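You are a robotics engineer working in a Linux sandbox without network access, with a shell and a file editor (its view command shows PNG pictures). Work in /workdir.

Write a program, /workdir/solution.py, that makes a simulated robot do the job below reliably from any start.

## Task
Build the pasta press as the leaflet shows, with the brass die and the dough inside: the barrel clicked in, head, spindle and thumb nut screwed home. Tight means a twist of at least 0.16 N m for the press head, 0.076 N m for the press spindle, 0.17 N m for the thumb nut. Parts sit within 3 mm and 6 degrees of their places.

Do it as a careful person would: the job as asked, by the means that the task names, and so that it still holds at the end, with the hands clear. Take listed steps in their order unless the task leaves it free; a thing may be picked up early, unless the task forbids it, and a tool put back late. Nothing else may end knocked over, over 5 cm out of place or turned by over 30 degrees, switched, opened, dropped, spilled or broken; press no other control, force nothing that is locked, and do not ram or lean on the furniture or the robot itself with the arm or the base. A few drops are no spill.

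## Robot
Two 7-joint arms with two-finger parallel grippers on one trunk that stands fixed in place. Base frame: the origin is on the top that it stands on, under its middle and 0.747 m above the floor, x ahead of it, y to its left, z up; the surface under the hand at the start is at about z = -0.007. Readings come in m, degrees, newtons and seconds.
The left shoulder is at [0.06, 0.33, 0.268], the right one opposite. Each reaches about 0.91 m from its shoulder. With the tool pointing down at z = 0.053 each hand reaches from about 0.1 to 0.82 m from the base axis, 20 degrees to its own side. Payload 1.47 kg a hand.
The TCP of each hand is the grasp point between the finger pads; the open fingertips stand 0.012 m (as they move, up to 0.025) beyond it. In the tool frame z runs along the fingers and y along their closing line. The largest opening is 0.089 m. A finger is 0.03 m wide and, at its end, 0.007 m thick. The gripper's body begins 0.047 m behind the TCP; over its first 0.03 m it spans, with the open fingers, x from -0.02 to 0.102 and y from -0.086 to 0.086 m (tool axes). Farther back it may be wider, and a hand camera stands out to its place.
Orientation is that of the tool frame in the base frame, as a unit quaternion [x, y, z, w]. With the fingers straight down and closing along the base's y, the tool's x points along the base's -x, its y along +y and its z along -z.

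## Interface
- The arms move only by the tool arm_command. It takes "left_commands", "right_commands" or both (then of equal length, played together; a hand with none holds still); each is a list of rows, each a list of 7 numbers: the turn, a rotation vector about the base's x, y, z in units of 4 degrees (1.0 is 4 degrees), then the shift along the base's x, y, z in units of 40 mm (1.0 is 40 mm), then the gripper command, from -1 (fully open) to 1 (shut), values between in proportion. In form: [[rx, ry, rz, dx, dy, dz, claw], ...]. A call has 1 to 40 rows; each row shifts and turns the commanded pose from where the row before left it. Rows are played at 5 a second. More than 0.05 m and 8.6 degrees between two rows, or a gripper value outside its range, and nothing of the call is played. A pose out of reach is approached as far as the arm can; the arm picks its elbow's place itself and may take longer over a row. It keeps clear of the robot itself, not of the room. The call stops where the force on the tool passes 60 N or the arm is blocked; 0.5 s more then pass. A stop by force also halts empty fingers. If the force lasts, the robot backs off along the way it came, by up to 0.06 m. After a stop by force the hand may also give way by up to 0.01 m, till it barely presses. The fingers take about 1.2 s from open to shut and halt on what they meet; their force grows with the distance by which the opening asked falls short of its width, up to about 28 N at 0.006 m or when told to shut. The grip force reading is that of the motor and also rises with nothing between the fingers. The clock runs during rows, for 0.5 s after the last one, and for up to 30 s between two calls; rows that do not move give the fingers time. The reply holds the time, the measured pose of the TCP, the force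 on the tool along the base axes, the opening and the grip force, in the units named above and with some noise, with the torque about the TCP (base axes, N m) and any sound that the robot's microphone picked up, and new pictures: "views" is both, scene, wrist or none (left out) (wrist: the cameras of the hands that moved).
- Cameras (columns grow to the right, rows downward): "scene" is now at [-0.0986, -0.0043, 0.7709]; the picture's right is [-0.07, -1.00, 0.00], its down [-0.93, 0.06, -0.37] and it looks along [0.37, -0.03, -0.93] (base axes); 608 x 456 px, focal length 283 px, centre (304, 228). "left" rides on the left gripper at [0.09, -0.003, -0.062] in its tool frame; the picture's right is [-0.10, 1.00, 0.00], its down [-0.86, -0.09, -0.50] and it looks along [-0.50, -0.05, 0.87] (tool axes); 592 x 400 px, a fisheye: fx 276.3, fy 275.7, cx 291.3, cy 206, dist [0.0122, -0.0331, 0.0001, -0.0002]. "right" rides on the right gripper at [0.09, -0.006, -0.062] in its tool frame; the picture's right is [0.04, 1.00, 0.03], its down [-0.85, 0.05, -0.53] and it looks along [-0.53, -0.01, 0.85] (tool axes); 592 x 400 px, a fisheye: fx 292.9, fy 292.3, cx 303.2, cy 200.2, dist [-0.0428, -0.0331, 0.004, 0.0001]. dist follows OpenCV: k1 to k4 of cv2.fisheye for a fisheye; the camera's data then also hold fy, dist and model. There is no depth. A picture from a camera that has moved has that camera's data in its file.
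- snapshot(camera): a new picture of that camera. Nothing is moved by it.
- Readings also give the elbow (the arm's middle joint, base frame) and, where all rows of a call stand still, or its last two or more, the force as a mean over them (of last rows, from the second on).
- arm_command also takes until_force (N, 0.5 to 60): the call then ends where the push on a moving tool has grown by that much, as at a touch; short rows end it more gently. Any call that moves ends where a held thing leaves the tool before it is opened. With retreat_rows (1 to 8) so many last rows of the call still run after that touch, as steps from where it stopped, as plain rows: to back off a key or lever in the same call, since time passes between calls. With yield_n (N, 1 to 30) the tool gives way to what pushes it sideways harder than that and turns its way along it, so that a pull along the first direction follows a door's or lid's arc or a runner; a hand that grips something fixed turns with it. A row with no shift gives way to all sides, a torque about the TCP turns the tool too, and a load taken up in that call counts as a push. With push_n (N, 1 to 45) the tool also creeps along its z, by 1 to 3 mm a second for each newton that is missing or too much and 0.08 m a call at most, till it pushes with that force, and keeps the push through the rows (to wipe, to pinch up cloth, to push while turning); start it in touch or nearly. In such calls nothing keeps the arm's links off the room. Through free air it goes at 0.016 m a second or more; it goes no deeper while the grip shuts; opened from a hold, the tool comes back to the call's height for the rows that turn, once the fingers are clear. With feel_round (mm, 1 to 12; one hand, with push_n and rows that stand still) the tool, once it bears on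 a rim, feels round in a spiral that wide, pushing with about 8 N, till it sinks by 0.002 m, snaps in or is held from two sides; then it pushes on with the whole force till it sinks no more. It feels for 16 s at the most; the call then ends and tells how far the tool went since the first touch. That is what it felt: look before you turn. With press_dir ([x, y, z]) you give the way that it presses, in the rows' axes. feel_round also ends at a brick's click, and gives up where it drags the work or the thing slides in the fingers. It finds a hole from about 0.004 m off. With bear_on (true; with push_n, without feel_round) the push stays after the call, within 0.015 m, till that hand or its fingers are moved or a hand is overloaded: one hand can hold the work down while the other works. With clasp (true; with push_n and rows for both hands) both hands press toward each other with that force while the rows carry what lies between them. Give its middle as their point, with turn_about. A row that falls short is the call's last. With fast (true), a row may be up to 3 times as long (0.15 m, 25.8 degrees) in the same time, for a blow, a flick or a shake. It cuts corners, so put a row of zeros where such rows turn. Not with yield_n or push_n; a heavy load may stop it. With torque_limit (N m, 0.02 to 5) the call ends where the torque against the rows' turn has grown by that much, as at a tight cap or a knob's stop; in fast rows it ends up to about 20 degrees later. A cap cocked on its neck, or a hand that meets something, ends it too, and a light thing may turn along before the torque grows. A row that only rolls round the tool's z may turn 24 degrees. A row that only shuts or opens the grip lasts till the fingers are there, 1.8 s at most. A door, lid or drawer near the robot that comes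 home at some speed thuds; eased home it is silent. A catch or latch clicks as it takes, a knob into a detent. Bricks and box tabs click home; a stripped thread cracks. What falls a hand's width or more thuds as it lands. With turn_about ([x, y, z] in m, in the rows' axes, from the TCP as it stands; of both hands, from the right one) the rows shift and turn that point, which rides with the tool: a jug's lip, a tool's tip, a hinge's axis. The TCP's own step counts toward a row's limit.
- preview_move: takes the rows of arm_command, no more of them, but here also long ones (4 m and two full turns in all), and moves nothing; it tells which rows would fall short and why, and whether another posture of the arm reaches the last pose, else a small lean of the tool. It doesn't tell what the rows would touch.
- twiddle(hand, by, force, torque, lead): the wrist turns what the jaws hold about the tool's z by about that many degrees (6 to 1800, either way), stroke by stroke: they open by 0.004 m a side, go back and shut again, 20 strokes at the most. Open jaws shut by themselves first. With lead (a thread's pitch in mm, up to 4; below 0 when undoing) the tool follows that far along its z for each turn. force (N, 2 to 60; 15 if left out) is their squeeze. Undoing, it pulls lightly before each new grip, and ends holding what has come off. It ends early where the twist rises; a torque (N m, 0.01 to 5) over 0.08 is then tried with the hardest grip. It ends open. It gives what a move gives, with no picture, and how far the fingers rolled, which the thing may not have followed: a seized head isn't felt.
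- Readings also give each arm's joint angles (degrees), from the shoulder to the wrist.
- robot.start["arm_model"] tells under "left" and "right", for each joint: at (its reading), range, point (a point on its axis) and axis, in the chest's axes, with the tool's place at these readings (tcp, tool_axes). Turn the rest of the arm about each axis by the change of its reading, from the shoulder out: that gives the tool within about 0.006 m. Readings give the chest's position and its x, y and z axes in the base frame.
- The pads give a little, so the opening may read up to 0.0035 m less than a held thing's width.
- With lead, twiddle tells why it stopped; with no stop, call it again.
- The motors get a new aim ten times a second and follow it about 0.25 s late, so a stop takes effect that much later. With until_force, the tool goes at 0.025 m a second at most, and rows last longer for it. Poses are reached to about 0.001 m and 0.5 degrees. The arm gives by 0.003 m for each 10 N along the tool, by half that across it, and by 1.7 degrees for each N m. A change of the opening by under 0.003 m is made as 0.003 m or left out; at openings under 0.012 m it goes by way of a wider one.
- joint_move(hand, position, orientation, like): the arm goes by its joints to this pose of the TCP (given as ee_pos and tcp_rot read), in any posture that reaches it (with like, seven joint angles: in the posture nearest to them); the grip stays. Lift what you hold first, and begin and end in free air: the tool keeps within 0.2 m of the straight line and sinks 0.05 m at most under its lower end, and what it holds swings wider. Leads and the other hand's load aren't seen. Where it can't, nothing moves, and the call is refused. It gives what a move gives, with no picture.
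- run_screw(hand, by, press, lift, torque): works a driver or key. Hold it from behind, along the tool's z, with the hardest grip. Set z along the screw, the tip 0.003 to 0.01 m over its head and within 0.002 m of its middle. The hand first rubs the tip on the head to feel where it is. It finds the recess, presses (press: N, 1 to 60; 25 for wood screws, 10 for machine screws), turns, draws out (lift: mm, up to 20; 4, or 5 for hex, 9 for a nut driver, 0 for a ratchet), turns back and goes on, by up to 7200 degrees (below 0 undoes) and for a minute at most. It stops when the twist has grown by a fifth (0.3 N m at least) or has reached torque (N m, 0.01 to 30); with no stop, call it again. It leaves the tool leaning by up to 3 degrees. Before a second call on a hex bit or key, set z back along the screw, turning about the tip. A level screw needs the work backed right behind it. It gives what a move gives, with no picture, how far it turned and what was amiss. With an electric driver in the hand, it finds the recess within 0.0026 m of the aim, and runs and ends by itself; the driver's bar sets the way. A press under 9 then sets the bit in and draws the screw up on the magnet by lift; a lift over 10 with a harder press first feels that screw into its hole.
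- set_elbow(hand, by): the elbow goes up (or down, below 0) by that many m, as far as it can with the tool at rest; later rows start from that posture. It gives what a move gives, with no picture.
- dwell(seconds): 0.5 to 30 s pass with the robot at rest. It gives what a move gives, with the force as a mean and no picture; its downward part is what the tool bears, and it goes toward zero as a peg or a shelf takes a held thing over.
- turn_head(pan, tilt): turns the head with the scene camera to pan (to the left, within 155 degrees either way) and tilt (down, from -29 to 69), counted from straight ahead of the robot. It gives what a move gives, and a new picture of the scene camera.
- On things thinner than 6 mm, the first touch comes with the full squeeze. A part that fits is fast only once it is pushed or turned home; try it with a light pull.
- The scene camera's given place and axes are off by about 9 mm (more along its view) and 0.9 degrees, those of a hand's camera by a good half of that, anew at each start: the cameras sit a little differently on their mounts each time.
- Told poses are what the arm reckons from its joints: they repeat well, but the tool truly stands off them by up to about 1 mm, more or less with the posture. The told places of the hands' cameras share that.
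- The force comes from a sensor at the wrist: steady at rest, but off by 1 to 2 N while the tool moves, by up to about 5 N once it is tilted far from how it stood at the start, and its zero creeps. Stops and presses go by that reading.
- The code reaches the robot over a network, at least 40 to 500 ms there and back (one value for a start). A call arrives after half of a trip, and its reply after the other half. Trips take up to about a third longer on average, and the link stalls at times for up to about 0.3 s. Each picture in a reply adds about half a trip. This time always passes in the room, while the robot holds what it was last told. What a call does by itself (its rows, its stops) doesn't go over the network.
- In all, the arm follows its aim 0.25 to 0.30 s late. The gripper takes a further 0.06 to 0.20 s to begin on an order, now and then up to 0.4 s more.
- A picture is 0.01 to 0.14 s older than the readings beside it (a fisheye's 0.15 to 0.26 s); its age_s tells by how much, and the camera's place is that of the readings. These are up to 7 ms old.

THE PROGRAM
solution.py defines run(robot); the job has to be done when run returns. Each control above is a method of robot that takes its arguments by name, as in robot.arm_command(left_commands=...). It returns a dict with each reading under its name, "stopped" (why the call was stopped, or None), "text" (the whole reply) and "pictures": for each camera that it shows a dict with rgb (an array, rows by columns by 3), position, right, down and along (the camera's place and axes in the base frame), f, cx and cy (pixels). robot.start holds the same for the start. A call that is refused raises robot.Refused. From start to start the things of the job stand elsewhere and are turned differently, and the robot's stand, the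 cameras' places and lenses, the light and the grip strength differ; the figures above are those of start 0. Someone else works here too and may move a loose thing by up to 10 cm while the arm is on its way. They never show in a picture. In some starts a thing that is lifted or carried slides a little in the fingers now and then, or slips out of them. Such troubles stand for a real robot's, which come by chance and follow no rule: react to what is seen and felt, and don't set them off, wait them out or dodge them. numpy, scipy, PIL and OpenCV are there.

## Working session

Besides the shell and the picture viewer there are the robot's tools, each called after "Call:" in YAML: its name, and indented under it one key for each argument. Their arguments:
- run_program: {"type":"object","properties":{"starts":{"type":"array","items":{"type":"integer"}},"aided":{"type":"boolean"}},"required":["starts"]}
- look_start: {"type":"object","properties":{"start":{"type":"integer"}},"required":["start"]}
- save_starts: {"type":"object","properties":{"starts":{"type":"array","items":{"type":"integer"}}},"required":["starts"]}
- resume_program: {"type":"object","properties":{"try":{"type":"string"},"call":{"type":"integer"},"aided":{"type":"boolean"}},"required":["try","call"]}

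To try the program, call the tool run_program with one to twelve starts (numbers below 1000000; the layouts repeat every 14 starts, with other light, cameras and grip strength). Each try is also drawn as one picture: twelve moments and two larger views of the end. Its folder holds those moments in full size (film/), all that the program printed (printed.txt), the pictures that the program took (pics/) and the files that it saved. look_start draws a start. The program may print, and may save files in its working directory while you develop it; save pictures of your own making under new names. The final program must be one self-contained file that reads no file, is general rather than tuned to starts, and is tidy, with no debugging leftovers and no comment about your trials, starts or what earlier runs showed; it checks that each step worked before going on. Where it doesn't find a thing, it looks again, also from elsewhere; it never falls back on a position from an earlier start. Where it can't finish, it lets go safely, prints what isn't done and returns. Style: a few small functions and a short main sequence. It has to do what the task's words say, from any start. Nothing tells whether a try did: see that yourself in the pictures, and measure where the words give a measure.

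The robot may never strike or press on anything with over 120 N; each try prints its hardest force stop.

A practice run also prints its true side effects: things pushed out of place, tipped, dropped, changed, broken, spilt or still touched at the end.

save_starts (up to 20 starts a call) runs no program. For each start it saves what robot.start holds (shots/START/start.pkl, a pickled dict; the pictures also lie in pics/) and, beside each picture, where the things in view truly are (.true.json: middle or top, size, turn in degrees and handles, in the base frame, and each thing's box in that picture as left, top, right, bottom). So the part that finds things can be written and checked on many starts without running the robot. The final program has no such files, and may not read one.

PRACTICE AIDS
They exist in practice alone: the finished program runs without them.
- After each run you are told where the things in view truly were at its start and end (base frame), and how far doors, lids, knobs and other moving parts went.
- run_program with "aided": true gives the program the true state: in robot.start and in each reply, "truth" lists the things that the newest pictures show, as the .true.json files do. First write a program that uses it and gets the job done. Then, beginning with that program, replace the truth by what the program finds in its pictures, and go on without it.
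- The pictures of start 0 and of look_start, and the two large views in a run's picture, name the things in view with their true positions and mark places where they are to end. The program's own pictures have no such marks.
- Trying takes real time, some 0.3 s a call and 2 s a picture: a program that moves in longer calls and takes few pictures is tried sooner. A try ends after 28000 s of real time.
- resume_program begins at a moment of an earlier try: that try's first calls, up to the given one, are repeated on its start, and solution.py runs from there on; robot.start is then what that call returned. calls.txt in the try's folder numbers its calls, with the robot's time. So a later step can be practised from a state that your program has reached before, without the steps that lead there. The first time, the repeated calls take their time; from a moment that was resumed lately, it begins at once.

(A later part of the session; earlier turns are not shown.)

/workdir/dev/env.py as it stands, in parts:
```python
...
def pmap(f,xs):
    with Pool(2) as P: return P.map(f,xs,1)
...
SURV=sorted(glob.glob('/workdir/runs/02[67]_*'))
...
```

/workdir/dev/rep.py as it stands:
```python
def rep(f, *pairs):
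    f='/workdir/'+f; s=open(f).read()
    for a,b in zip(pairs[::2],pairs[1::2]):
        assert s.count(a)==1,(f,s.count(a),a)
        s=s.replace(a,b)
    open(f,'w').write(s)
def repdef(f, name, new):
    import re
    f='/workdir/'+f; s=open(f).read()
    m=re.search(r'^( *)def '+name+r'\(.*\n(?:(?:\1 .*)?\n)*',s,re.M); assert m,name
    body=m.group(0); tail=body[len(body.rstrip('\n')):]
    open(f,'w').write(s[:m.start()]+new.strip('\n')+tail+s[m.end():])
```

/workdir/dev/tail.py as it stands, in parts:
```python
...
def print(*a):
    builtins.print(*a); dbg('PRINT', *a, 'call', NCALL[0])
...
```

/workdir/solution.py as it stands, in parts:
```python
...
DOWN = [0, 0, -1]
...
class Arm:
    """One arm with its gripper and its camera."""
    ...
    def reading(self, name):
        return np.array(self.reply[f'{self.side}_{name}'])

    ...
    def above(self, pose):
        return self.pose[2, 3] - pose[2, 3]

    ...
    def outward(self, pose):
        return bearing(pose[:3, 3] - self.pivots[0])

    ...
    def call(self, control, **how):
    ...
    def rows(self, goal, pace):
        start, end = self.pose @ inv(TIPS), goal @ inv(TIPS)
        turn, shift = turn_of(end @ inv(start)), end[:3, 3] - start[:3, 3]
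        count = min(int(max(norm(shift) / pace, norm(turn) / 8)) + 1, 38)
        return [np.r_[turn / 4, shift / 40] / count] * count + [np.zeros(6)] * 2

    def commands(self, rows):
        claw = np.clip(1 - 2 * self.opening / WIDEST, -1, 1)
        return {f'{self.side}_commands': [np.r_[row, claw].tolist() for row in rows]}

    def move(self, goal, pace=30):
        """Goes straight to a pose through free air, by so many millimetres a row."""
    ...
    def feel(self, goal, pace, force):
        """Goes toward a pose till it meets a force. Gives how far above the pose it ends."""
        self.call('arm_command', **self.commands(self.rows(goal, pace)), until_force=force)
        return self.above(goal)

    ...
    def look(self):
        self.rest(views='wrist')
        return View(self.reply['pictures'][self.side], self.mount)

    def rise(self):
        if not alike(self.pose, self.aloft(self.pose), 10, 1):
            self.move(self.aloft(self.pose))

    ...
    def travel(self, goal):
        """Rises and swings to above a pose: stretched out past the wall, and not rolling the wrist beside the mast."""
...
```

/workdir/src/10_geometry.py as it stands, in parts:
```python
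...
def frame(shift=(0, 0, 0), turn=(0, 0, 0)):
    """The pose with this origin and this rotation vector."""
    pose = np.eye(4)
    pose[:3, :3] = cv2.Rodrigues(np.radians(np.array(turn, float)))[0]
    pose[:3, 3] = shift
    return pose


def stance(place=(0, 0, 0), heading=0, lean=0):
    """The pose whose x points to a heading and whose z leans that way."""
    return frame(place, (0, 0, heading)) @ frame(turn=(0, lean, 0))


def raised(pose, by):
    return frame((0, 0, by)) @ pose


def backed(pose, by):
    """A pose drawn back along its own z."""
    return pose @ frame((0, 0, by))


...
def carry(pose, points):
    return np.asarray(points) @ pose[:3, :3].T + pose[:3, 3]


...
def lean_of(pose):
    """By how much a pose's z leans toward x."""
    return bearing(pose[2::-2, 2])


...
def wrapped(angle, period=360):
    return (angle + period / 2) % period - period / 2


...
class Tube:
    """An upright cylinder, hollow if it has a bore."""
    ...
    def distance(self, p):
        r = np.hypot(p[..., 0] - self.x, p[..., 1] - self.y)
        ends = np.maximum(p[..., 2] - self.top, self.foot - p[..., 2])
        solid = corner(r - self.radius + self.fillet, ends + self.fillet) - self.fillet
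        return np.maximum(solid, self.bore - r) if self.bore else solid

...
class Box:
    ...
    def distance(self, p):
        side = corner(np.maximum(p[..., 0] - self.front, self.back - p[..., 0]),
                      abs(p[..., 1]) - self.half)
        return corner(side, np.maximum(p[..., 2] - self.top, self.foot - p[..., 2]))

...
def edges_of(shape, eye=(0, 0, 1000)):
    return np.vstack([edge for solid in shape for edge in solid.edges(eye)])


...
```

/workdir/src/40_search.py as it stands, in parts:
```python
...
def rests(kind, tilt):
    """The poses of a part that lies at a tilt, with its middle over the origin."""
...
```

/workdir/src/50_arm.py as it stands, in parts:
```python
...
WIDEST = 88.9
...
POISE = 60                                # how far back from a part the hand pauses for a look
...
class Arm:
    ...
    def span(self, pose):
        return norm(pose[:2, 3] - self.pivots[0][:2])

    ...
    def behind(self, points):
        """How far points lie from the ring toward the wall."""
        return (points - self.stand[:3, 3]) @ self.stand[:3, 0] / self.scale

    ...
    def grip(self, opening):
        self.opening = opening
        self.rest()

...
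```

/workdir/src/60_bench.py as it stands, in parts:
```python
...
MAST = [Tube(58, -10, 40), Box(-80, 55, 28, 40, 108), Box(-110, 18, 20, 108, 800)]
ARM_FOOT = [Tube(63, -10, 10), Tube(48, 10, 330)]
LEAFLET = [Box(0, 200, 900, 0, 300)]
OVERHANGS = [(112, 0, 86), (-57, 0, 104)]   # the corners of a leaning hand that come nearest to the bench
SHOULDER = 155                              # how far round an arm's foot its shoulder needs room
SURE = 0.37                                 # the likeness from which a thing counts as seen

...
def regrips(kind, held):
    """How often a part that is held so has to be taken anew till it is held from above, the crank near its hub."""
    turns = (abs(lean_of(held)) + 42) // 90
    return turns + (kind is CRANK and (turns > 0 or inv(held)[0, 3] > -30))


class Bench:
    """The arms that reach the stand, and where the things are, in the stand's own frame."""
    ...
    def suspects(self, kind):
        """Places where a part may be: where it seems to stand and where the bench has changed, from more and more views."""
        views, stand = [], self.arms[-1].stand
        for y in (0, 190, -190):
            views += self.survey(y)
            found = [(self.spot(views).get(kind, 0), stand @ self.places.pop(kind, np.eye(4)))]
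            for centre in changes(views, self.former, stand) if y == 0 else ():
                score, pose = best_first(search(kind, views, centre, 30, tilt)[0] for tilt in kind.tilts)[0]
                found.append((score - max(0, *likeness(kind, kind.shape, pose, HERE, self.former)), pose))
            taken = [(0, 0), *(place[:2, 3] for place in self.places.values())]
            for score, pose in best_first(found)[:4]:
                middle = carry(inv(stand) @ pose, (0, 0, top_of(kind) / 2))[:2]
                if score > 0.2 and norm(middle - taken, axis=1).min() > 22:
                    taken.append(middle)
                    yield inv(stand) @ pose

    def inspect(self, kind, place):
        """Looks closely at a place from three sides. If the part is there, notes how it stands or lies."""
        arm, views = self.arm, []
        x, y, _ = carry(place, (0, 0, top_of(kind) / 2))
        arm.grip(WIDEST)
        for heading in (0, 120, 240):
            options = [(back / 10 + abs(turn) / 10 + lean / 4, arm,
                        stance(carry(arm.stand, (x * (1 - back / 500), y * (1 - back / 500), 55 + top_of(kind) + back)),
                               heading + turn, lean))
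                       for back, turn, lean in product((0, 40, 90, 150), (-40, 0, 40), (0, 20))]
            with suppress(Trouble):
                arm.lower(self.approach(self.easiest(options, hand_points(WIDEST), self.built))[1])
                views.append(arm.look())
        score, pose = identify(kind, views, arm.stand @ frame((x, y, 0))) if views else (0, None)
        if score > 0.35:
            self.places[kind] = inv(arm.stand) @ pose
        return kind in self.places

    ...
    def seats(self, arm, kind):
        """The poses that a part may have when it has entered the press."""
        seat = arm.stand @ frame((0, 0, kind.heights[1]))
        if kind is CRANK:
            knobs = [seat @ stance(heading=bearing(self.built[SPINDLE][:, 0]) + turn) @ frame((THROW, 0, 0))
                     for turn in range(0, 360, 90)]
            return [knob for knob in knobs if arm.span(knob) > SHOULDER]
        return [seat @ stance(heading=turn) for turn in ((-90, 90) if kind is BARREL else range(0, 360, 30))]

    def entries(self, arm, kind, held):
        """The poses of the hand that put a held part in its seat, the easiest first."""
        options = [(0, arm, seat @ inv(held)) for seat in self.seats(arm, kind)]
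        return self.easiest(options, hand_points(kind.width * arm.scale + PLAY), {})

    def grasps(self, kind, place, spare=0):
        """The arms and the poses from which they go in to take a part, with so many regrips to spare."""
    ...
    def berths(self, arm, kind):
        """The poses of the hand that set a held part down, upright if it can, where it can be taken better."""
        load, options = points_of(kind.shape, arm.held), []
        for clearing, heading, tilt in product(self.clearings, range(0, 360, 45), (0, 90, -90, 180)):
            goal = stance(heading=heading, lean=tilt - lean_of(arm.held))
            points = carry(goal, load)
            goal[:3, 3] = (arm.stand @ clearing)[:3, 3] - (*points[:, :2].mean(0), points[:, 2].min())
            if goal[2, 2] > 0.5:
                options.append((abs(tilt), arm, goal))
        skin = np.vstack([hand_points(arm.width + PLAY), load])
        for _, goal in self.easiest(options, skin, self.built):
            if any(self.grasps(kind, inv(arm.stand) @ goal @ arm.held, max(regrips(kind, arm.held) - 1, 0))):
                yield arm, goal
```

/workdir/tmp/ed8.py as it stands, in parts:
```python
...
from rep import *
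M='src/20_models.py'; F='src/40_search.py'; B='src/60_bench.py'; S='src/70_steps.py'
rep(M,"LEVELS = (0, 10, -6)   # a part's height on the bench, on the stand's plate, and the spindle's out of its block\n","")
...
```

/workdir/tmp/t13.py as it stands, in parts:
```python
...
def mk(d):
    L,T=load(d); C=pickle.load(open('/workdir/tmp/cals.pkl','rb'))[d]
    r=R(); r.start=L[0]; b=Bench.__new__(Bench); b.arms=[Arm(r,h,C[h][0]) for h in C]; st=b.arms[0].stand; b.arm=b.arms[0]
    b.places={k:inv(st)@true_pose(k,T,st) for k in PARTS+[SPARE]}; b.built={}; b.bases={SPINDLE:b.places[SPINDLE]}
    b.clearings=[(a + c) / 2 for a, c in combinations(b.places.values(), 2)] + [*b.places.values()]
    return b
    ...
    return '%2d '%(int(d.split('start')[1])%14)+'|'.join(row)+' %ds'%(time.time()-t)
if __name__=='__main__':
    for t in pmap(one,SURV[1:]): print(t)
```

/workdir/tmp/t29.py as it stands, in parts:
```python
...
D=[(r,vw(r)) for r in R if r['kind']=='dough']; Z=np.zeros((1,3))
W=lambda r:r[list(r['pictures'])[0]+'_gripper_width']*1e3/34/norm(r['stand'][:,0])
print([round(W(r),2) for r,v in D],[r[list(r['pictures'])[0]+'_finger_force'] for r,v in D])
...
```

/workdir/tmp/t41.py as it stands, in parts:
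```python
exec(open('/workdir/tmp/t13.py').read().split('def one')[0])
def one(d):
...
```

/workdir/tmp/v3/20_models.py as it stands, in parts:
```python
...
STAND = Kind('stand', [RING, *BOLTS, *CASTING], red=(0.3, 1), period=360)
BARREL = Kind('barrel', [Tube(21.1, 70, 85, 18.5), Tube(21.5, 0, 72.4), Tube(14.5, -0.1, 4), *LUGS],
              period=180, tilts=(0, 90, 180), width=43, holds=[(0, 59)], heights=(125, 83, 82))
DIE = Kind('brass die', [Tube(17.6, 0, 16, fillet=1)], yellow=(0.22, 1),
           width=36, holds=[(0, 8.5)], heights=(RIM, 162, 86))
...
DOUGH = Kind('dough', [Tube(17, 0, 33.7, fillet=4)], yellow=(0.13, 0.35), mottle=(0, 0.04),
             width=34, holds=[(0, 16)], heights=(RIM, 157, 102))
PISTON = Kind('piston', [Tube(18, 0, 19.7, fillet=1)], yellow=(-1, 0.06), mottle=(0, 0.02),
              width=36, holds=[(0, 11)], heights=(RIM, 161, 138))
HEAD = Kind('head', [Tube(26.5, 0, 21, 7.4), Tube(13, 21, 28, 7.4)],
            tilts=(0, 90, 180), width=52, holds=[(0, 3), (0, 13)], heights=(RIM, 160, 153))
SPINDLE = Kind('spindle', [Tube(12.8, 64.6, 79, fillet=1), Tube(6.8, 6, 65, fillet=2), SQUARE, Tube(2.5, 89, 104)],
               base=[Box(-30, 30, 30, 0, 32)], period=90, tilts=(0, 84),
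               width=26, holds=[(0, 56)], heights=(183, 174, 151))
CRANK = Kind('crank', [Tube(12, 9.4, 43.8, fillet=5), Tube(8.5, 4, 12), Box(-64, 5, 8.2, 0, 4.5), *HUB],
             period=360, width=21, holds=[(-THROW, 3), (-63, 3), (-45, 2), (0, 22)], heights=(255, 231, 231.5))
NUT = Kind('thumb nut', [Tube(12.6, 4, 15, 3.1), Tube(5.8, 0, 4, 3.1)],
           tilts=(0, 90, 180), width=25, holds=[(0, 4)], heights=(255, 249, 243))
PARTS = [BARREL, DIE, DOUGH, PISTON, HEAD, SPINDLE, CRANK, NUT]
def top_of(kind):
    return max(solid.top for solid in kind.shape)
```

```bash
cd /workdir
ls dev tmp | tr '\n' ' '; cat dev/env.py | cut -c1-200 | head -50
```

```text
dev: ba.py drop.py e1.py e10.py e11.py e12.py e13.py e2.py e3.py e4.py e5.py e6.py e7.py e8.py e9.py env.py geo.py hook.py lg.sh lib0.py lib1.py m1.py m2.py p1.py p2.py p3.py rep.py s1.py sm.sh tail.py topple.py x1.py  tmp: a.png b.png beholds.pkl c.png cal8.pkl cals.pkl dbg.sh drops.pkl drops2.pkl ed1.py ed2.py ed3.py ed4.py ed5.py ed6.py ed7.py ed8.py elb.py logm.py m0.png m12.png m4.png m8.png mont.py regards.pkl regards2.pkl sights.pkl t1.py t10.py t11.py t12.py t13.py t14.py t2.py t20.py t21.py t22.py t23.py t24.py t25.py t26.py t27.py t28.py t29.py t3.py t30.py t31.py t32.py t33.py t34.py t35.py t4.py t40.py t41.py t42.py t43.py t44.py t45.py t46.py t47.py t48.py t49.py t5.py t50.py t51.py t52.py t6.py t60.py t61.py t62.py t63.py t64.pkl t64.py t65.py t66.py t67.py t7.py t8.py t9.py top.py top2.py v1 v2 v3 75:PLAN after 042: R1 shove fallback (shut fingers push part out of tight spot); R2 berths: clip lean to [-58,33] with <=10deg deviation; R3 inspect hand x<=150, suspects x<250 (touched leaflet); other arm's shoulder Tube(150,200,340); Monte-Carlo pl
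import pickle,time,sys,glob,os,copy
for f in sorted(glob.glob('/workdir/src/[0-9]*.py')): exec(compile(open(f).read(),f,'exec'))
np.set_printoptions(precision=2,suppress=True,linewidth=200)
sys.path.insert(0,'/workdir/dev'); from geo import tile
def draw(view,shape,pose,cover=(),k=3,pad=12,size=None,text=''):
    pts,px,n=view.trace(inv(view.pose)@pose,shape,cover)
    x0,y0=int(max(px.real.min()-pad,0)),int(max(px.imag.min()-pad,0))
    im=view.lens['rgb'][y0:int(px.imag.max()+pad),x0:int(px.real.max()+pad),::-1]
    if im.size==0: return np.zeros((10,10,3),np.uint8)
    if size: k=size/max(im.shape[:2])
    im=cv2.resize(im,None,fx=k,fy=k,interpolation=cv2.INTER_CUBIC)
    for p in px: cv2.circle(im,(int((p.real-x0+.5)*k),int((p.imag-y0+.5)*k)),int(len(im)>200),(0,255,0),-1)
    im=im[::-1,::-1].copy() if 'dist' in view.lens else im
    cv2.putText(im,text,(2,12),0,.45,(0,255,255),1)
    return im
def dims(make,p0,obs,cover=(),w=3,its=6):
    """make(p)->shape; obs: list of (view,pose). Gauss-Newton on the dimensions."""
    p=np.array(p0,float)
    for it in range(its):
        J=[];R=[];W=[]
        for v,pose in obs:
            local=inv(v.pose)@pose; eye=inv(local)[:3,3]
            al=lambda q: np.vstack([e for s in make(q) for e in s.edges(eye)])[:,:3]
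            A=al(p); pts,px,n=v.trace(local,make(p),cover)
            idx=norm(A[None]-pts[:,None],axis=2).argmin(1)
            f,t=nearest_edges(v,px,n,w)
            cols=[]
            for e in np.eye(len(p)):
                B=al(p+1e-4*e)
                cols.append(((v.project(carry(local,B[idx]))-px)/n).real*1e4 if len(B)==len(A) else 0*t)
            J.append(np.transpose(cols));R.append(((px-f)/n).real);W.append(t)
        J=np.vstack(J);R=np.concatenate(R);W=np.concatenate(W)/(1+(R/(1.5 if it<3 else .7))**2)
        H=J.T*W@J; p-=np.linalg.solve(H+.3*np.eye(len(p)),J.T@(W*R))
    return p
import json
STARTS=sorted((int(d) for d in os.listdir('/workdir/shots')),key=lambda s:(s%14,s))
def shot(s):
    st=pickle.load(open(f'/workdir/shots/{s}/start.pkl','rb')); T={}
    for f in glob.glob(f'/workdir/shots/{s}/pics/*.true.json'):
        for t in json.load(open(f))['things']: T[t['name']]=t
    return st,T
cv2.setNumThreads(1)
from multiprocessing import Pool
def pmap(f,xs):
    with Pool(2) as P: return P.map(f,xs,1)
def load(d):
    L=pickle.load(open(d+'/log.pkl','rb')); T={}
    for r in L:
        for t in r.get('truth',[]): T.setdefault(t['name'],t)
    return L,T
```

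```bash
cd /workdir && cat > tmp/mc.py <<'EOF'
exec(open('/workdir/tmp/t13.py').read().split('def one')[0])
from functools import lru_cache
_hp=hand_points; hand_points=lambda o: _hpc(round(o))
_hpc=lru_cache(None)(lambda o:_hp(o))
_pts=lru_cache(None)(lambda k:edges_of(k.shape)[:,:3])
_dist=distance
def fastgap(self,arm,goal,skin,built):
    P=np.float32(carry(goal,skin)); best=99
    for pose,shape in self.obstacles(arm,goal,built):
        I=np.float32(inv(pose))
        if len(P)>200 and _dist(shape,carry(I,P[::23])).min()>min(best,40)+45: continue
        best=min(best,_dist(shape,carry(I,P)).min())
    return best
Bench.gap=fastgap
TILT={BARREL:[90]*6+[0],DIE:[0]*6+[90],DOUGH:[0,90,90],PISTON:[0]*4+[90],HEAD:[0,0,180,180,90],SPINDLE:[84],CRANK:[0,90],NUT:[0,0,180,180,90]}
def land(b,k,home,rng):
    arm=b.arms[0]; st=arm.stand; far=st@frame((150,0,0))
    def g(p): return b.gap(arm,far,carry(inv(far)@st@p,_pts(k)),b.built)
    tilt=rng.choice(TILT[k]); R_=rests(k,tilt)
    while True:
        d=norm(home[:2,3]); xy=home[:2,3]*rng.uniform(min(60,d),d)/d+rng.normal(0,40,2)
        p=stance((*xy,0),rng.uniform(0,360))@R_[0]
        if tilt in(84,90): p=p@stance(heading=rng.choice([90,-90])+(rng.uniform(-40,40) if k is BARREL else 0))
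        if g(p)>0: break
    if tilt==90 and k in(BARREL,DOUGH,DIE,PISTON):
        u=np.cross(p[:3,2],(0,0,rng.choice([-1,1])))
        for _ in range(int(rng.uniform(0,70 if k is not BARREL else 25))):
            if g(frame(2*u)@p)<0 or p[0,3]<-170: break
            p=frame(2*u)@p
    return tilt,p
def setup(li,ki,seed):
    b=mk(SURV[1+li]); b.barred=[]; st=b.arm.stand; rng=np.random.default_rng([li,ki,seed])
    for k in PARTS[:ki]:
        b.places.pop(k); s=b.seats(b.arms[0],k); b.built[k]=raised(inv(st)@s[rng.integers(len(s))],k.heights[2]-k.heights[1])
    k=PARTS[ki]; return b,k,*land(b,k,b.places.pop(k),rng)
def one(a):
    b,k,tilt,p=setup(*a); t=time.time(); p0=p; story=[]; st=b.arm.stand
    for it in range(6):
        if len(k.shape)==1 and p[2,2]<.5 and not any(b.grasps(k,p)): p=p@frame((0,0,top_of(k)),(180,0,0))
        o=next(chain(b.grasps(k,p),b.grasps(k,p,3)),None)
        if o is None:
            s=next(b.shoves(k,p),None) if hasattr(b,'shoves') else None
            if s is None: story.append('NOGRASP'); break
            p=inv(st)@frame(SHOVE*s[1][:3,0])@st@p; story.append('s'); continue
        arm,g=o; arm.held=inv(backed(g,-POISE))@arm.stand@p; story.append('g%d'%round(-np.degrees(np.arcsin(g[2,0]))))
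        arm.reply=dict(arm.reply); arm.reply[arm.side+'_gripper_width']=k.width*arm.scale/1000
        if not regrips(k,arm.held) and any(b.entries(arm,k,arm.held)): story.append('ok'); break
        o=next(b.berths(arm,k),None)
        if o is None: story.append('NOBERTH'); break
        p=inv(arm.stand)@o[1]@arm.held; story.append('b%d'%round(np.degrees(np.arccos(np.clip(p[2,2],-1,1)))))
    r=(a,int(SURV[1+a[0]].split('start')[1])%14,k.name,int(tilt),carry(p0,(0,0,top_of(k)/2))[:2].round().astype(int).tolist(),' '.join(story),round(time.time()-t))
    print(*r,sep='|',flush=True); return r
if __name__=='__main__':
    jobs=eval(sys.argv[1]); pmap(one,jobs)
EOF
python - <<'EOF'
import sys; sys.path.insert(0,'dev')
from rep import *
f='src/60_bench.py'
repdef(f,'gap','''
    def obstacles(self, arm, goal, built):
        """The poses and shapes of what a hand has to keep clear of near a goal."""
        for kind, place in ({STAND: np.eye(4)} | self.places | built).items():
            yield arm.stand @ place, kind.shape
        for kind, place in self.bases.items():
            yield arm.stand @ place, kind.base
        for each in self.arms:
            yield frame((*each.pivots[0][:2], 0)), ARM_FOOT if each is arm else [*ARM_FOOT, SHOULDER]
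        yield stance(heading=arm.reply['head pan, tilt'][0]), MAST
        yield arm.stand @ stance((max(arm.behind(goal[:3, 3]) + 50, 120) / arm.scale, 0, 0), lean=30), LEAFLET

    def gap(self, arm, goal, skin, built):
        """How near the points on a hand and its load come to other things, with the hand at a pose."""
        obstacles = self.obstacles(arm, goal, built)
        return min(distance(shape, carry(inv(pose) @ goal, skin)).min() for pose, shape in obstacles)
''')
rep(f,'''SHOULDER = 155                              # how far round an arm's foot its shoulder needs room
''','','''LEAFLET = [''','''SHOULDER = Tube(145, 200, 340)              # the room that a shoulder sweeps
LEAFLET = [''','arm.span(knob) > SHOULDER]','arm.span(knob) > SHOULDER.radius + 10]',
'''            goal = stance(heading=heading, lean=tilt - lean_of(arm.held))
''','''            lean = wrapped(tilt - lean_of(arm.held))
            goal = stance(heading=heading, lean=lean - np.clip(lean - 33, 0, 9))   # the part rights itself by a little
''','''stance(carry(arm.stand, (x * (1 - back / 500), y * (1 - back / 500), 55 + top_of(kind) + back)),
                               heading + turn, lean))''','''stance(carry(arm.stand, (*near * (1 - back / 500), 55 + top_of(kind) + back)), heading + turn, lean))''',
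'''        arm.grip(WIDEST)
        for heading in (0, 120, 240):''','''        near = np.array([min(x, 150), y])   # short of the leaflet
        arm.grip(WIDEST)
        for heading in (0, 120, 240):''','if score > 0.2 and norm(','if score > 0.2 and middle[0] < 270 and norm(')
EOF
(OMP_NUM_THREADS=1 python tmp/mc.py "[(l,k,s) for s in range(2) for l in range(14) for k in range(8)]" > tmp/mc1.txt 2>&1 &) ; sleep 560; wc -l tmp/mc1.txt; grep -v "ok|" tmp/mc1.txt | head -40
```

```text
224 tmp/mc1.txt
(0, 0, 0)|6|barrel|90|[4, 159]|NOGRASP|0
(0, 1, 0)|6|brass die|90|[-78, 104]|NOGRASP|0
(0, 4, 0)|6|head|90|[-15, -109]|NOGRASP|0
(1, 0, 0)|9|barrel|90|[-62, 17]|NOGRASP|0
(0, 6, 0)|6|crank|90|[-62, -211]|g-48 NOBERTH|19
(1, 6, 0)|9|crank|90|[-95, -205]|g24 b90 g-48 NOBERTH|16
(2, 5, 0)|2|spindle|84|[70, -205]|NOGRASP|0
(2, 6, 0)|2|crank|90|[-146, -166]|g-32 b90 g-48 NOBERTH|16
(3, 0, 0)|3|barrel|90|[55, 83]|NOGRASP|0
(3, 5, 0)|3|spindle|84|[26, -119]|NOGRASP|0
(3, 6, 0)|3|crank|90|[-42, -225]|NOGRASP|0
(4, 0, 0)|4|barrel|90|[-110, 6]|NOGRASP|0
(4, 5, 0)|4|spindle|84|[8, -86]|NOGRASP|0
(4, 7, 0)|4|thumb nut|0|[-62, 29]|NOGRASP|3
(5, 7, 0)|7|thumb nut|90|[-19, -86]|NOGRASP|0
(6, 2, 0)|11|dough|90|[-100, 60]|NOGRASP|0
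(6, 6, 0)|11|crank|90|[-148, -160]|g-48 NOBERTH|9
(8, 5, 0)|13|spindle|84|[-5, -123]|NOGRASP|0
(7, 6, 0)|12|crank|90|[-70, -109]|g8 b90 g-48 NOBERTH|28
(9, 5, 0)|0|spindle|84|[105, -176]|NOGRASP|0
(10, 0, 0)|8|barrel|90|[27, 94]|NOGRASP|0
(10, 5, 0)|8|spindle|84|[92, -66]|NOGRASP|0
(10, 4, 0)|8|head|0|[-20, -67]|NOGRASP|7
(10, 7, 0)|8|thumb nut|90|[71, -87]|NOGRASP|0
(10, 6, 0)|8|crank|90|[-153, -104]|g-48 NOBERTH|15
(11, 5, 0)|1|spindle|84|[42, -86]|NOGRASP|0
(12, 5, 0)|5|spindle|84|[64, -123]|NOGRASP|0
(12, 6, 0)|5|crank|90|[-120, -47]|g8 b90 g-48 NOBERTH|29
(13, 6, 0)|10|crank|90|[-164, -124]|g-24 b90 g-48 NOBERTH|37
(1, 5, 1)|9|spindle|84|[25, -85]|NOGRASP|0
(1, 6, 1)|9|crank|90|[25, -187]|NOGRASP|0
(2, 0, 1)|2|barrel|90|[42, 126]|NOGRASP|0
(2, 2, 1)|2|dough|90|[7, 83]|NOGRASP|0
(3, 5, 1)|3|spindle|84|[9, -139]|NOGRASP|0
(4, 5, 1)|4|spindle|84|[70, -98]|NOGRASP|0
(4, 7, 1)|4|thumb nut|0|[-102, -37]|NOGRASP|6
(5, 2, 1)|7|dough|90|[24, 190]|NOGRASP|0
(5, 3, 1)|7|piston|90|[-30, 81]|NOGRASP|0
(4, 6, 1)|4|crank|90|[-56, -84]|g0 b90 g-48 NOBERTH|20
(8, 1, 1)|13|brass die|90|[59, 160]|NOGRASP|0
```

```bash
cd /workdir; cat > tmp/mcs.py <<'EOF'
import sys,collections
C=collections.defaultdict(collections.Counter)
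for l in open(sys.argv[1]):
    p=l.strip().split('|')
    if len(p)<7: print(l[:150].rstrip()); continue
    C[p[2],p[3]][p[5].split()[-1]]+=1
for k in sorted(C): print(*k,dict(C[k]),end='; ')
print('\nTOTAL',sum(C.values(),collections.Counter()))
EOF
python tmp/mcs.py tmp/mc1.txt; grep -E "crank\|90|spindle" tmp/mc1.txt | grep "ok|" | cut -d'|' -f3,6 | sort | uniq -c
```

```text
barrel 0 {'ok': 7}; barrel 90 {'NOGRASP': 7, 'ok': 14}; brass die 0 {'ok': 21}; brass die 90 {'NOGRASP': 3, 'ok': 4}; crank 0 {'ok': 10}; crank 90 {'NOBERTH': 13, 'NOGRASP': 2, 'ok': 3}; dough 0 {'ok': 11}; dough 90 {'ok': 12, 'NOGRASP': 5}; head 0 {'ok': 10, 'NOGRASP': 1}; head 180 {'ok': 7}; head 90 {'NOGRASP': 2, 'ok': 8}; piston 0 {'ok': 18}; piston 90 {'ok': 7, 'NOGRASP': 3}; spindle 84 {'ok': 15, 'NOGRASP': 13}; thumb nut 0 {'ok': 18, 'NOGRASP': 2}; thumb nut 180 {'ok': 5}; thumb nut 90 {'NOGRASP': 3}; 
TOTAL Counter({'ok': 170, 'NOGRASP': 41, 'NOBERTH': 13})
      1 crank|g-56 b1 g-40 ok
      1 crank|g32 b0 g8 ok
      1 crank|g8 b90 g-56 b1 g0 ok
      1 spindle|g-40 ok
      1 spindle|g-48 b90 g-48 ok
      2 spindle|g-8 b90 g-48 ok
      6 spindle|g0 b90 g-48 ok
      4 spindle|g16 b90 g-48 ok
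      1 spindle|g8 b90 g-48 ok
```

```bash
cd /workdir; cat > dev/p4.py <<'EOF'

def run(robot):
    f = open('out.txt', 'w')
    T0 = {t['name']: t for t in robot.start['truth']}
    arms = {s: Arm(robot, s, stance((699, -26, -8))) for s in ('left', 'right')}
    for name, kind, d, lean, force in (('pasta dough', DOUGH, (-40, 0), 0, 3), ('press piston', PISTON, (40, 0), 16, 6), ('thumb nut', NUT, (30, -30), 16, 6), ('press head', HEAD, (20, -35), 16, 8)):
        c = 1e3 * np.array(T0[name]['centre']); arm = arms['left' if c[1] > 0 else 'right']
        for frac, sign in ((0.4, 1), (0, -1)):
            goal = stance((*c[:2], 1e3 * T0[name]['foot_top_z'][1])); goal = stance(goal[:3, 3], arm.outward(goal) + 60 * (kind is HEAD), lean)
            arm.grip(WIDEST); arm.travel(goal); arm.move(raised(goal, 120)); arm.look()
            c = 1e3 * np.array({t['name']: t for t in arm.reply['truth']}[name]['centre']); goal[:2, 3] = c[:2]
            goal = goal @ frame((-10 * bool(lean), 0, 0))
            arm.grip(kind.width * frac); arm.move(raised(goal, 60)); z = arm.feel(raised(goal, -5), 2, 2)
            arm.call('arm_command', **arm.commands([np.zeros(6)] * 3 + arm.rows(frame((sign * d[0], sign * d[1], 0)) @ arm.pose, 3)), push_n=force, press_dir=DOWN)
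            F = arm.reading('ft_force'); z2 = arm.above(goal)
            arm.move(raised(arm.pose, 120)); arm.grip(WIDEST); arm.look()
            t = {t['name']: t for t in arm.reply['truth']}[name]; c2 = 1e3 * np.array(t['centre'])
            print(name, frac, 'asked', sign * np.array(d), 'moved', (c2 - c).round(), 'tilt', t['tilt'], 'z %.1f %.1f' % (z, z2), F, file=f); f.flush(); c = c2
        arm.rise()
EOF
cat src/[0-9]*.py dev/p4.py > solution.py
```

```text
(no output)
```

Call:
run_program:
  starts: [115]
  aided: true

```text
start 115: the program ran to its end; ended at 262 s after 107 calls; force stops 0; side effects: none; picture: runs/043_start115/film.png
truly, at the start (base frame, m): brass die middle [0.112, 0.221, 0.008], turned -66.0 degrees; pasta dough middle [0.348, 0.178, 0.017], turned -124.0 degrees; press piston middle [0.188, 0.217, 0.01], turned -115.0 degrees; press crank middle [0.049, -0.202, 0.022], turned -73.0 degrees; press barrel middle [0.213, 0.089, 0.042], turned -38.0 degrees; press head middle [0.144, -0.17, 0.014], turned -82.0 degrees; press spindle middle [0.253, -0.141, 0.055], turned -105.0 degrees; thumb nut middle [0.225, -0.271, 0.007], turned -66.0 degrees; pasta press leaflet middle [0.431, -0.152, 0.125], turned -88.0 degrees; dowel middle [0.29, 0.421, 0.023], turned 177.0 degrees; dowel middle [0.242, 0.424, 0.023], turned 177.0 degrees; dowel middle [0.193, 0.426, 0.023], turned 177.0 degrees; dowel rest middle [0.216, 0.425, 0.011], turned -93.0 degrees; mill paddle middle [0.233, -0.457, 0.045], turned -63.0 degrees; dowel middle [0.141, 0.429, 0.023], turned -3.0 degrees; spindle block middle [0.253, -0.141, 0.016], turned -105.0 degrees
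truly, at the end (base frame, m): brass die middle [0.112, 0.221, 0.008], turned -66.0 degrees; pasta dough middle [0.338, 0.178, 0.017], turned -124.0 degrees; press piston middle [0.19, 0.216, 0.01], turned -115.0 degrees; press crank middle [0.049, -0.202, 0.022], turned -73.0 degrees; press barrel middle [0.213, 0.089, 0.042], turned -38.0 degrees; press head middle [0.129, -0.139, 0.014], turned -82.0 degrees; press spindle middle [0.253, -0.141, 0.055], turned -105.0 degrees; thumb nut middle [0.221, -0.272, 0.007], turned -65.0 degrees; spindle block middle [0.253, -0.141, 0.016], turned -105.0 degrees; steel die middle [0.084, 0.117, 0.008], turned -73.0 degrees; dowel middle [0.193, 0.426, 0.023], turned 177.0 degrees; dowel middle [0.242, 0.424, 0.023], turned 177.0 degrees; dowel middle [0.141, 0.429, 0.023], turned -3.0 degrees; dowel middle [0.29, 0.421, 0.023], turned 177.0 degrees; pasta press leaflet middle [0.431, -0.152, 0.125], turned -88.0 degrees; dowel rest middle [0.216, 0.425, 0.011], turned -93.0 degrees
```

```bash
cd /workdir && cat runs/043_start115/out.txt
```

```text
pasta dough 0.4 asked [-40   0] moved [-38.   1.   0.] tilt 0 z 4.8 -3.0 [ 0.8 -0.7  2.6]
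pasta dough 0 asked [40  0] moved [28. -1.  0.] tilt 0 z 3.3 -3.9 [-0.9  0.5  2.1]
press piston 0.4 asked [40  0] moved [40.  0.  0.] tilt 0 z 6.6 1.5 [-1.3 -0.7  5.5]
press piston 0 asked [-40   0] moved [-38.  -1.   0.] tilt 0 z 5.7 0.8 [ 1.4 -0.9  4.5]
thumb nut 0.4 asked [ 30 -30] moved [ 25. -31.   0.] tilt 0 z 6.4 1.4 [-1.7  1.1  6.1]
thumb nut 0 asked [-30  30] moved [-29.  30.   0.] tilt 0 z 5.7 0.8 [-0.6 -1.2  8.4]
press head 0.4 asked [ 20 -35] moved [ 3. -3.  0.] tilt 0 z 6.6 -14.6 [ 0.  -0.2  0.2]
press head 0 asked [-20  35] moved [-18.  34.   0.] tilt 0 z 3.9 -1.0 [ 4.3 -4.7  5.8]
```

```bash
cd /workdir && wc -l src/*.py dev/*.py && cat src/10_geometry.py src/20_models.py
```

```text
   176 src/10_geometry.py
    54 src/20_models.py
   114 src/30_vision.py
    91 src/40_search.py
   209 src/50_arm.py
   320 src/60_bench.py
   248 src/70_steps.py
    32 dev/ba.py
    43 dev/drop.py
    32 dev/e1.py
    20 dev/e10.py
    52 dev/e11.py
    29 dev/e12.py
    26 dev/e13.py
    28 dev/e2.py
    25 dev/e3.py
    31 dev/e4.py
    37 dev/e5.py
    32 dev/e6.py
    29 dev/e7.py
    24 dev/e8.py
    27 dev/e9.py
    74 dev/env.py
    39 dev/geo.py
    44 dev/hook.py
   129 dev/lib0.py
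    20 dev/lib1.py
    36 dev/m1.py
     9 dev/m2.py
    24 dev/p1.py
    27 dev/p2.py
    27 dev/p3.py
    19 dev/p4.py
    12 dev/rep.py
    26 dev/s1.py
    34 dev/tail.py
    24 dev/topple.py
    26 dev/x1.py
  2249 total
"""Builds the pasta press: barrel, brass die, dough, piston, head, spindle, crank, thumb nut.

Lengths are in millimetres and angles in degrees; a pose is a 4 x 4 matrix in the base frame.
"""
from contextlib import suppress
from dataclasses import dataclass
from functools import partial
from heapq import heappop, heappush
from itertools import chain, combinations, product

import cv2
import numpy as np
from numpy.linalg import inv, norm
from scipy.spatial.transform import Rotation


class Trouble(Exception):
    """A step did not go as intended."""


class Slipped(Exception):
    """The hand has lost its part."""


# ---------------------------------------------------------------- geometry

def frame(shift=(0, 0, 0), turn=(0, 0, 0)):
    """The pose with this origin and this rotation vector."""
    pose = np.eye(4)
    pose[:3, :3] = cv2.Rodrigues(np.radians(np.array(turn, float)))[0]
    pose[:3, 3] = shift
    return pose


def stance(place=(0, 0, 0), heading=0, lean=0):
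    """The pose whose x points to a heading and whose z leans that way."""
    return frame(place, (0, 0, heading)) @ frame(turn=(0, lean, 0))


def raised(pose, by):
    return frame((0, 0, by)) @ pose


def backed(pose, by):
    """A pose drawn back along its own z."""
    return pose @ frame((0, 0, by))


def about(pose, turn):
    """The motion that turns things about a pose's z."""
    return pose @ stance(heading=turn) @ inv(pose)


def carry(pose, points):
    return np.asarray(points) @ pose[:3, :3].T + pose[:3, 3]


def turn_of(pose):
    return np.degrees(cv2.Rodrigues(pose[:3, :3])[0].ravel())


def bearing(vector):
    return np.degrees(np.arctan2(vector[1], vector[0]))


def lean_of(pose):
    """By how much a pose's z leans toward x."""
    return bearing(pose[2::-2, 2])


def alike(pose, other, shift, turn):
    between = inv(pose) @ other
    return norm(between[:3, 3]) < shift and norm(turn_of(between)) < turn


def wrapped(angle, period=360):
    return (angle + period / 2) % period - period / 2


def lattice(reach, step):
    marks = np.arange(step / 2 - reach, reach, step)
    return np.array(list(product(marks, marks, [0])))


def slopes_of(function, numbers):
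    here = function(numbers)
    return 1000 * np.transpose([function(numbers + nudge) - here for nudge in np.eye(len(numbers)) / 1000])


def line(start, end):
    """Points along an edge, and the edge's direction at each."""
    along = np.subtract(end, start, dtype=float)
    count = int(np.clip(norm(along) / 3, 3, 12))
    points = start + np.outer((np.arange(count) + 1) / (count + 1), along)
    return np.c_[points, np.tile(along / norm(along), (count, 1))]


@dataclass
class Tube:
    """An upright cylinder, hollow if it has a bore."""
    radius: float
    foot: float
    top: float
    bore: float = 0
    x: float = 0
    y: float = 0
    fillet: float = 0

    def distance(self, p):
        r = np.hypot(p[..., 0] - self.x, p[..., 1] - self.y)
        ends = np.maximum(p[..., 2] - self.top, self.foot - p[..., 2])
        solid = corner(r - self.radius + self.fillet, ends + self.fillet) - self.fillet
        return np.maximum(solid, self.bore - r) if self.bore else solid

    def edges(self, eye):
        toward = complex(eye[0] - self.x, eye[1] - self.y)
        for r, (z, up) in product(filter(None, (self.radius, self.bore)), ((self.foot, -1), (self.top, 1))):
            out = np.exp(1j * np.linspace(0, 2 * np.pi, 12 + int(r), endpoint=False))
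            grazed = abs(eye[2] - z) + 1j * abs((toward / out).real - r)
            cut = (1 + 1j - grazed / abs(grazed)) * self.fillet * (r == self.radius)
            rim = complex(self.x, self.y) + out * (r - cut.real)
            yield np.stack([rim.real, rim.imag, z - up * cut.imag, -out.imag, out.real, 0 * out.real], 1)
        for side in (-1, 1) * bool(abs(toward) > self.radius):
            a = np.angle(toward) + side * np.arccos(self.radius / abs(toward))
            x, y = self.x + self.radius * np.cos(a), self.y + self.radius * np.sin(a)
            yield line((x, y, self.foot), (x, y, self.top))


@dataclass
class Box:
    """A block that lies along x, evenly about y = 0."""
    back: float
    front: float
    half: float
    foot: float
    top: float

    def distance(self, p):
        side = corner(np.maximum(p[..., 0] - self.front, self.back - p[..., 0]),
                      abs(p[..., 1]) - self.half)
        return corner(side, np.maximum(p[..., 2] - self.top, self.foot - p[..., 2]))

    def edges(self, eye):
        ends = list(product((self.back, self.front), (-self.half, self.half), (self.foot, self.top)))
        for i, bit in product(range(8), (1, 2, 4)):
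            if not i & bit:
                yield line(ends[i], ends[i | bit])


def corner(a, b):
    """Joins the signed distances to two faces that meet at a right angle."""
    return np.hypot(np.maximum(a, 0), np.maximum(b, 0)) + np.minimum(np.maximum(a, b), 0)


def distance(shape, points):
    return np.min([solid.distance(points) for solid in shape], axis=0)


def edges_of(shape, eye=(0, 0, 1000)):
    return np.vstack([edge for solid in shape for edge in solid.edges(eye)])


def points_of(shape, pose):
    return carry(pose, edges_of(shape)[:, :3])


def outline(shape, eye, cover=()):
    """The edge points of a shape that can be seen from the eye, with their directions."""
    edges = edges_of(shape, eye)
    rays = eye - edges[:, :3]
    rays /= norm(rays, axis=1, keepdims=True)
    steps = edges[:, None, :3] + rays[:, None] * np.geomspace(1, 130, 36)[:, None]
    seen = edges[distance([*shape, *cover], steps).min(1) > -0.05]
    return seen[:, :3], seen[:, 3:]


# ---------------------------------------------------------------- the press

@dataclass(eq=False)
class Kind:
    """A thing at its nominal size, as it stands upright on the bench."""
    name: str
    shape: list
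    base: tuple = ()          # what it stands in
    red: tuple = (-1, 1)      # the range of red against green on its top
    yellow: tuple = (-1, 1)   # the range of green against blue there
    mottle: tuple = (0, 9)    # the range of the unevenness of the brightness there
    period: int = 0           # the turn after which it looks the same; 0 if it is round
    tilts: tuple = (0, 90)    # how it may lie after a fall
    width: float = 0          # between the fingers
    holds: tuple = ()         # x and z of the places for the fingertips, the best first
    heights: tuple = ()       # its height in the press at first touch, when entered, and at home


RING = Tube(33.7, 100.1, 124.8, 22.85)
COLUMN = Tube(13, 10, 120, 0, 58)
BOLTS = [Tube(4.9, 14.9, 15.1, 0, 20 + x, y) for x, y in product((-51.85, 51.85), repeat=2)]
CASTING = [Box(-44, 84, 64, 0, 10), COLUMN, Box(30, 50, 9, 102, 120)]
LUGS = [Box(21, 30.4, 4.4, 35.5, 45.7), Box(-30.4, -21, 4.4, 35.5, 45.7)]
SQUARE = Box(-4.5, 4.5, 4.5, 79, 89.8)
HUB = [Box(-85.9, -64.1, 10.8, 0, 10.5), Box(-80.2, -69.8, 5.2, 10.5, 10.6)]
RIM = 167     # the height of the barrel's mouth
THROW = 75    # from the crank's hub to its knob

STAND = Kind('stand', [RING, *BOLTS, *CASTING], red=(0.3, 1), period=360)
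BARREL = Kind('barrel', [Tube(21.1, 70, 85, 18.5), Tube(21.5, 0, 72.4), Tube(14.5, -0.1, 4), *LUGS],
              period=180, tilts=(0, 90, 180), width=43, holds=[(0, 59)], heights=(125, 83, 82))
DIE = Kind('brass die', [Tube(17.6, 0, 16, fillet=1)], yellow=(0.22, 1),
           width=36, holds=[(0, 8.5)], heights=(RIM, 162, 86))
SPARE = Kind('steel die', DIE.shape, yellow=(-1, 0.06), mottle=(0.05, 9))
DOUGH = Kind('dough', [Tube(17, 0, 33.7, fillet=4)], yellow=(0.13, 0.35), mottle=(0, 0.04),
             width=34, holds=[(0, 16)], heights=(RIM, 157, 102))
PISTON = Kind('piston', [Tube(18, 0, 19.7, fillet=1)], yellow=(-1, 0.06), mottle=(0, 0.02),
              width=36, holds=[(0, 11)], heights=(RIM, 161, 138))
HEAD = Kind('head', [Tube(26.5, 0, 21, 7.4), Tube(13, 21, 28, 7.4)],
            tilts=(0, 90, 180), width=52, holds=[(0, 3), (0, 13)], heights=(RIM, 160, 153))
SPINDLE = Kind('spindle', [Tube(12.8, 64.6, 79, fillet=1), Tube(6.8, 6, 65, fillet=2), SQUARE, Tube(2.5, 89, 104)],
               base=[Box(-30, 30, 30, 0, 32)], period=90, tilts=(0, 84),
               width=26, holds=[(0, 56)], heights=(183, 174, 151))
CRANK = Kind('crank', [Tube(12, 9.4, 43.8, fillet=5), Tube(8.5, 4, 12), Box(-64, 5, 8.2, 0, 4.5), *HUB],
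             period=360, width=21, holds=[(-THROW, 3), (-63, 3), (-45, 2), (0, 22)], heights=(255, 231, 231.5))
NUT = Kind('thumb nut', [Tube(12.6, 4, 15, 3.1), Tube(5.8, 0, 4, 3.1)],
           tilts=(0, 90, 180), width=25, holds=[(0, 4)], heights=(255, 249, 243))
PARTS = [BARREL, DIE, DOUGH, PISTON, HEAD, SPINDLE, CRANK, NUT]


def top_of(kind):
    return max(solid.top for solid in kind.shape)
```

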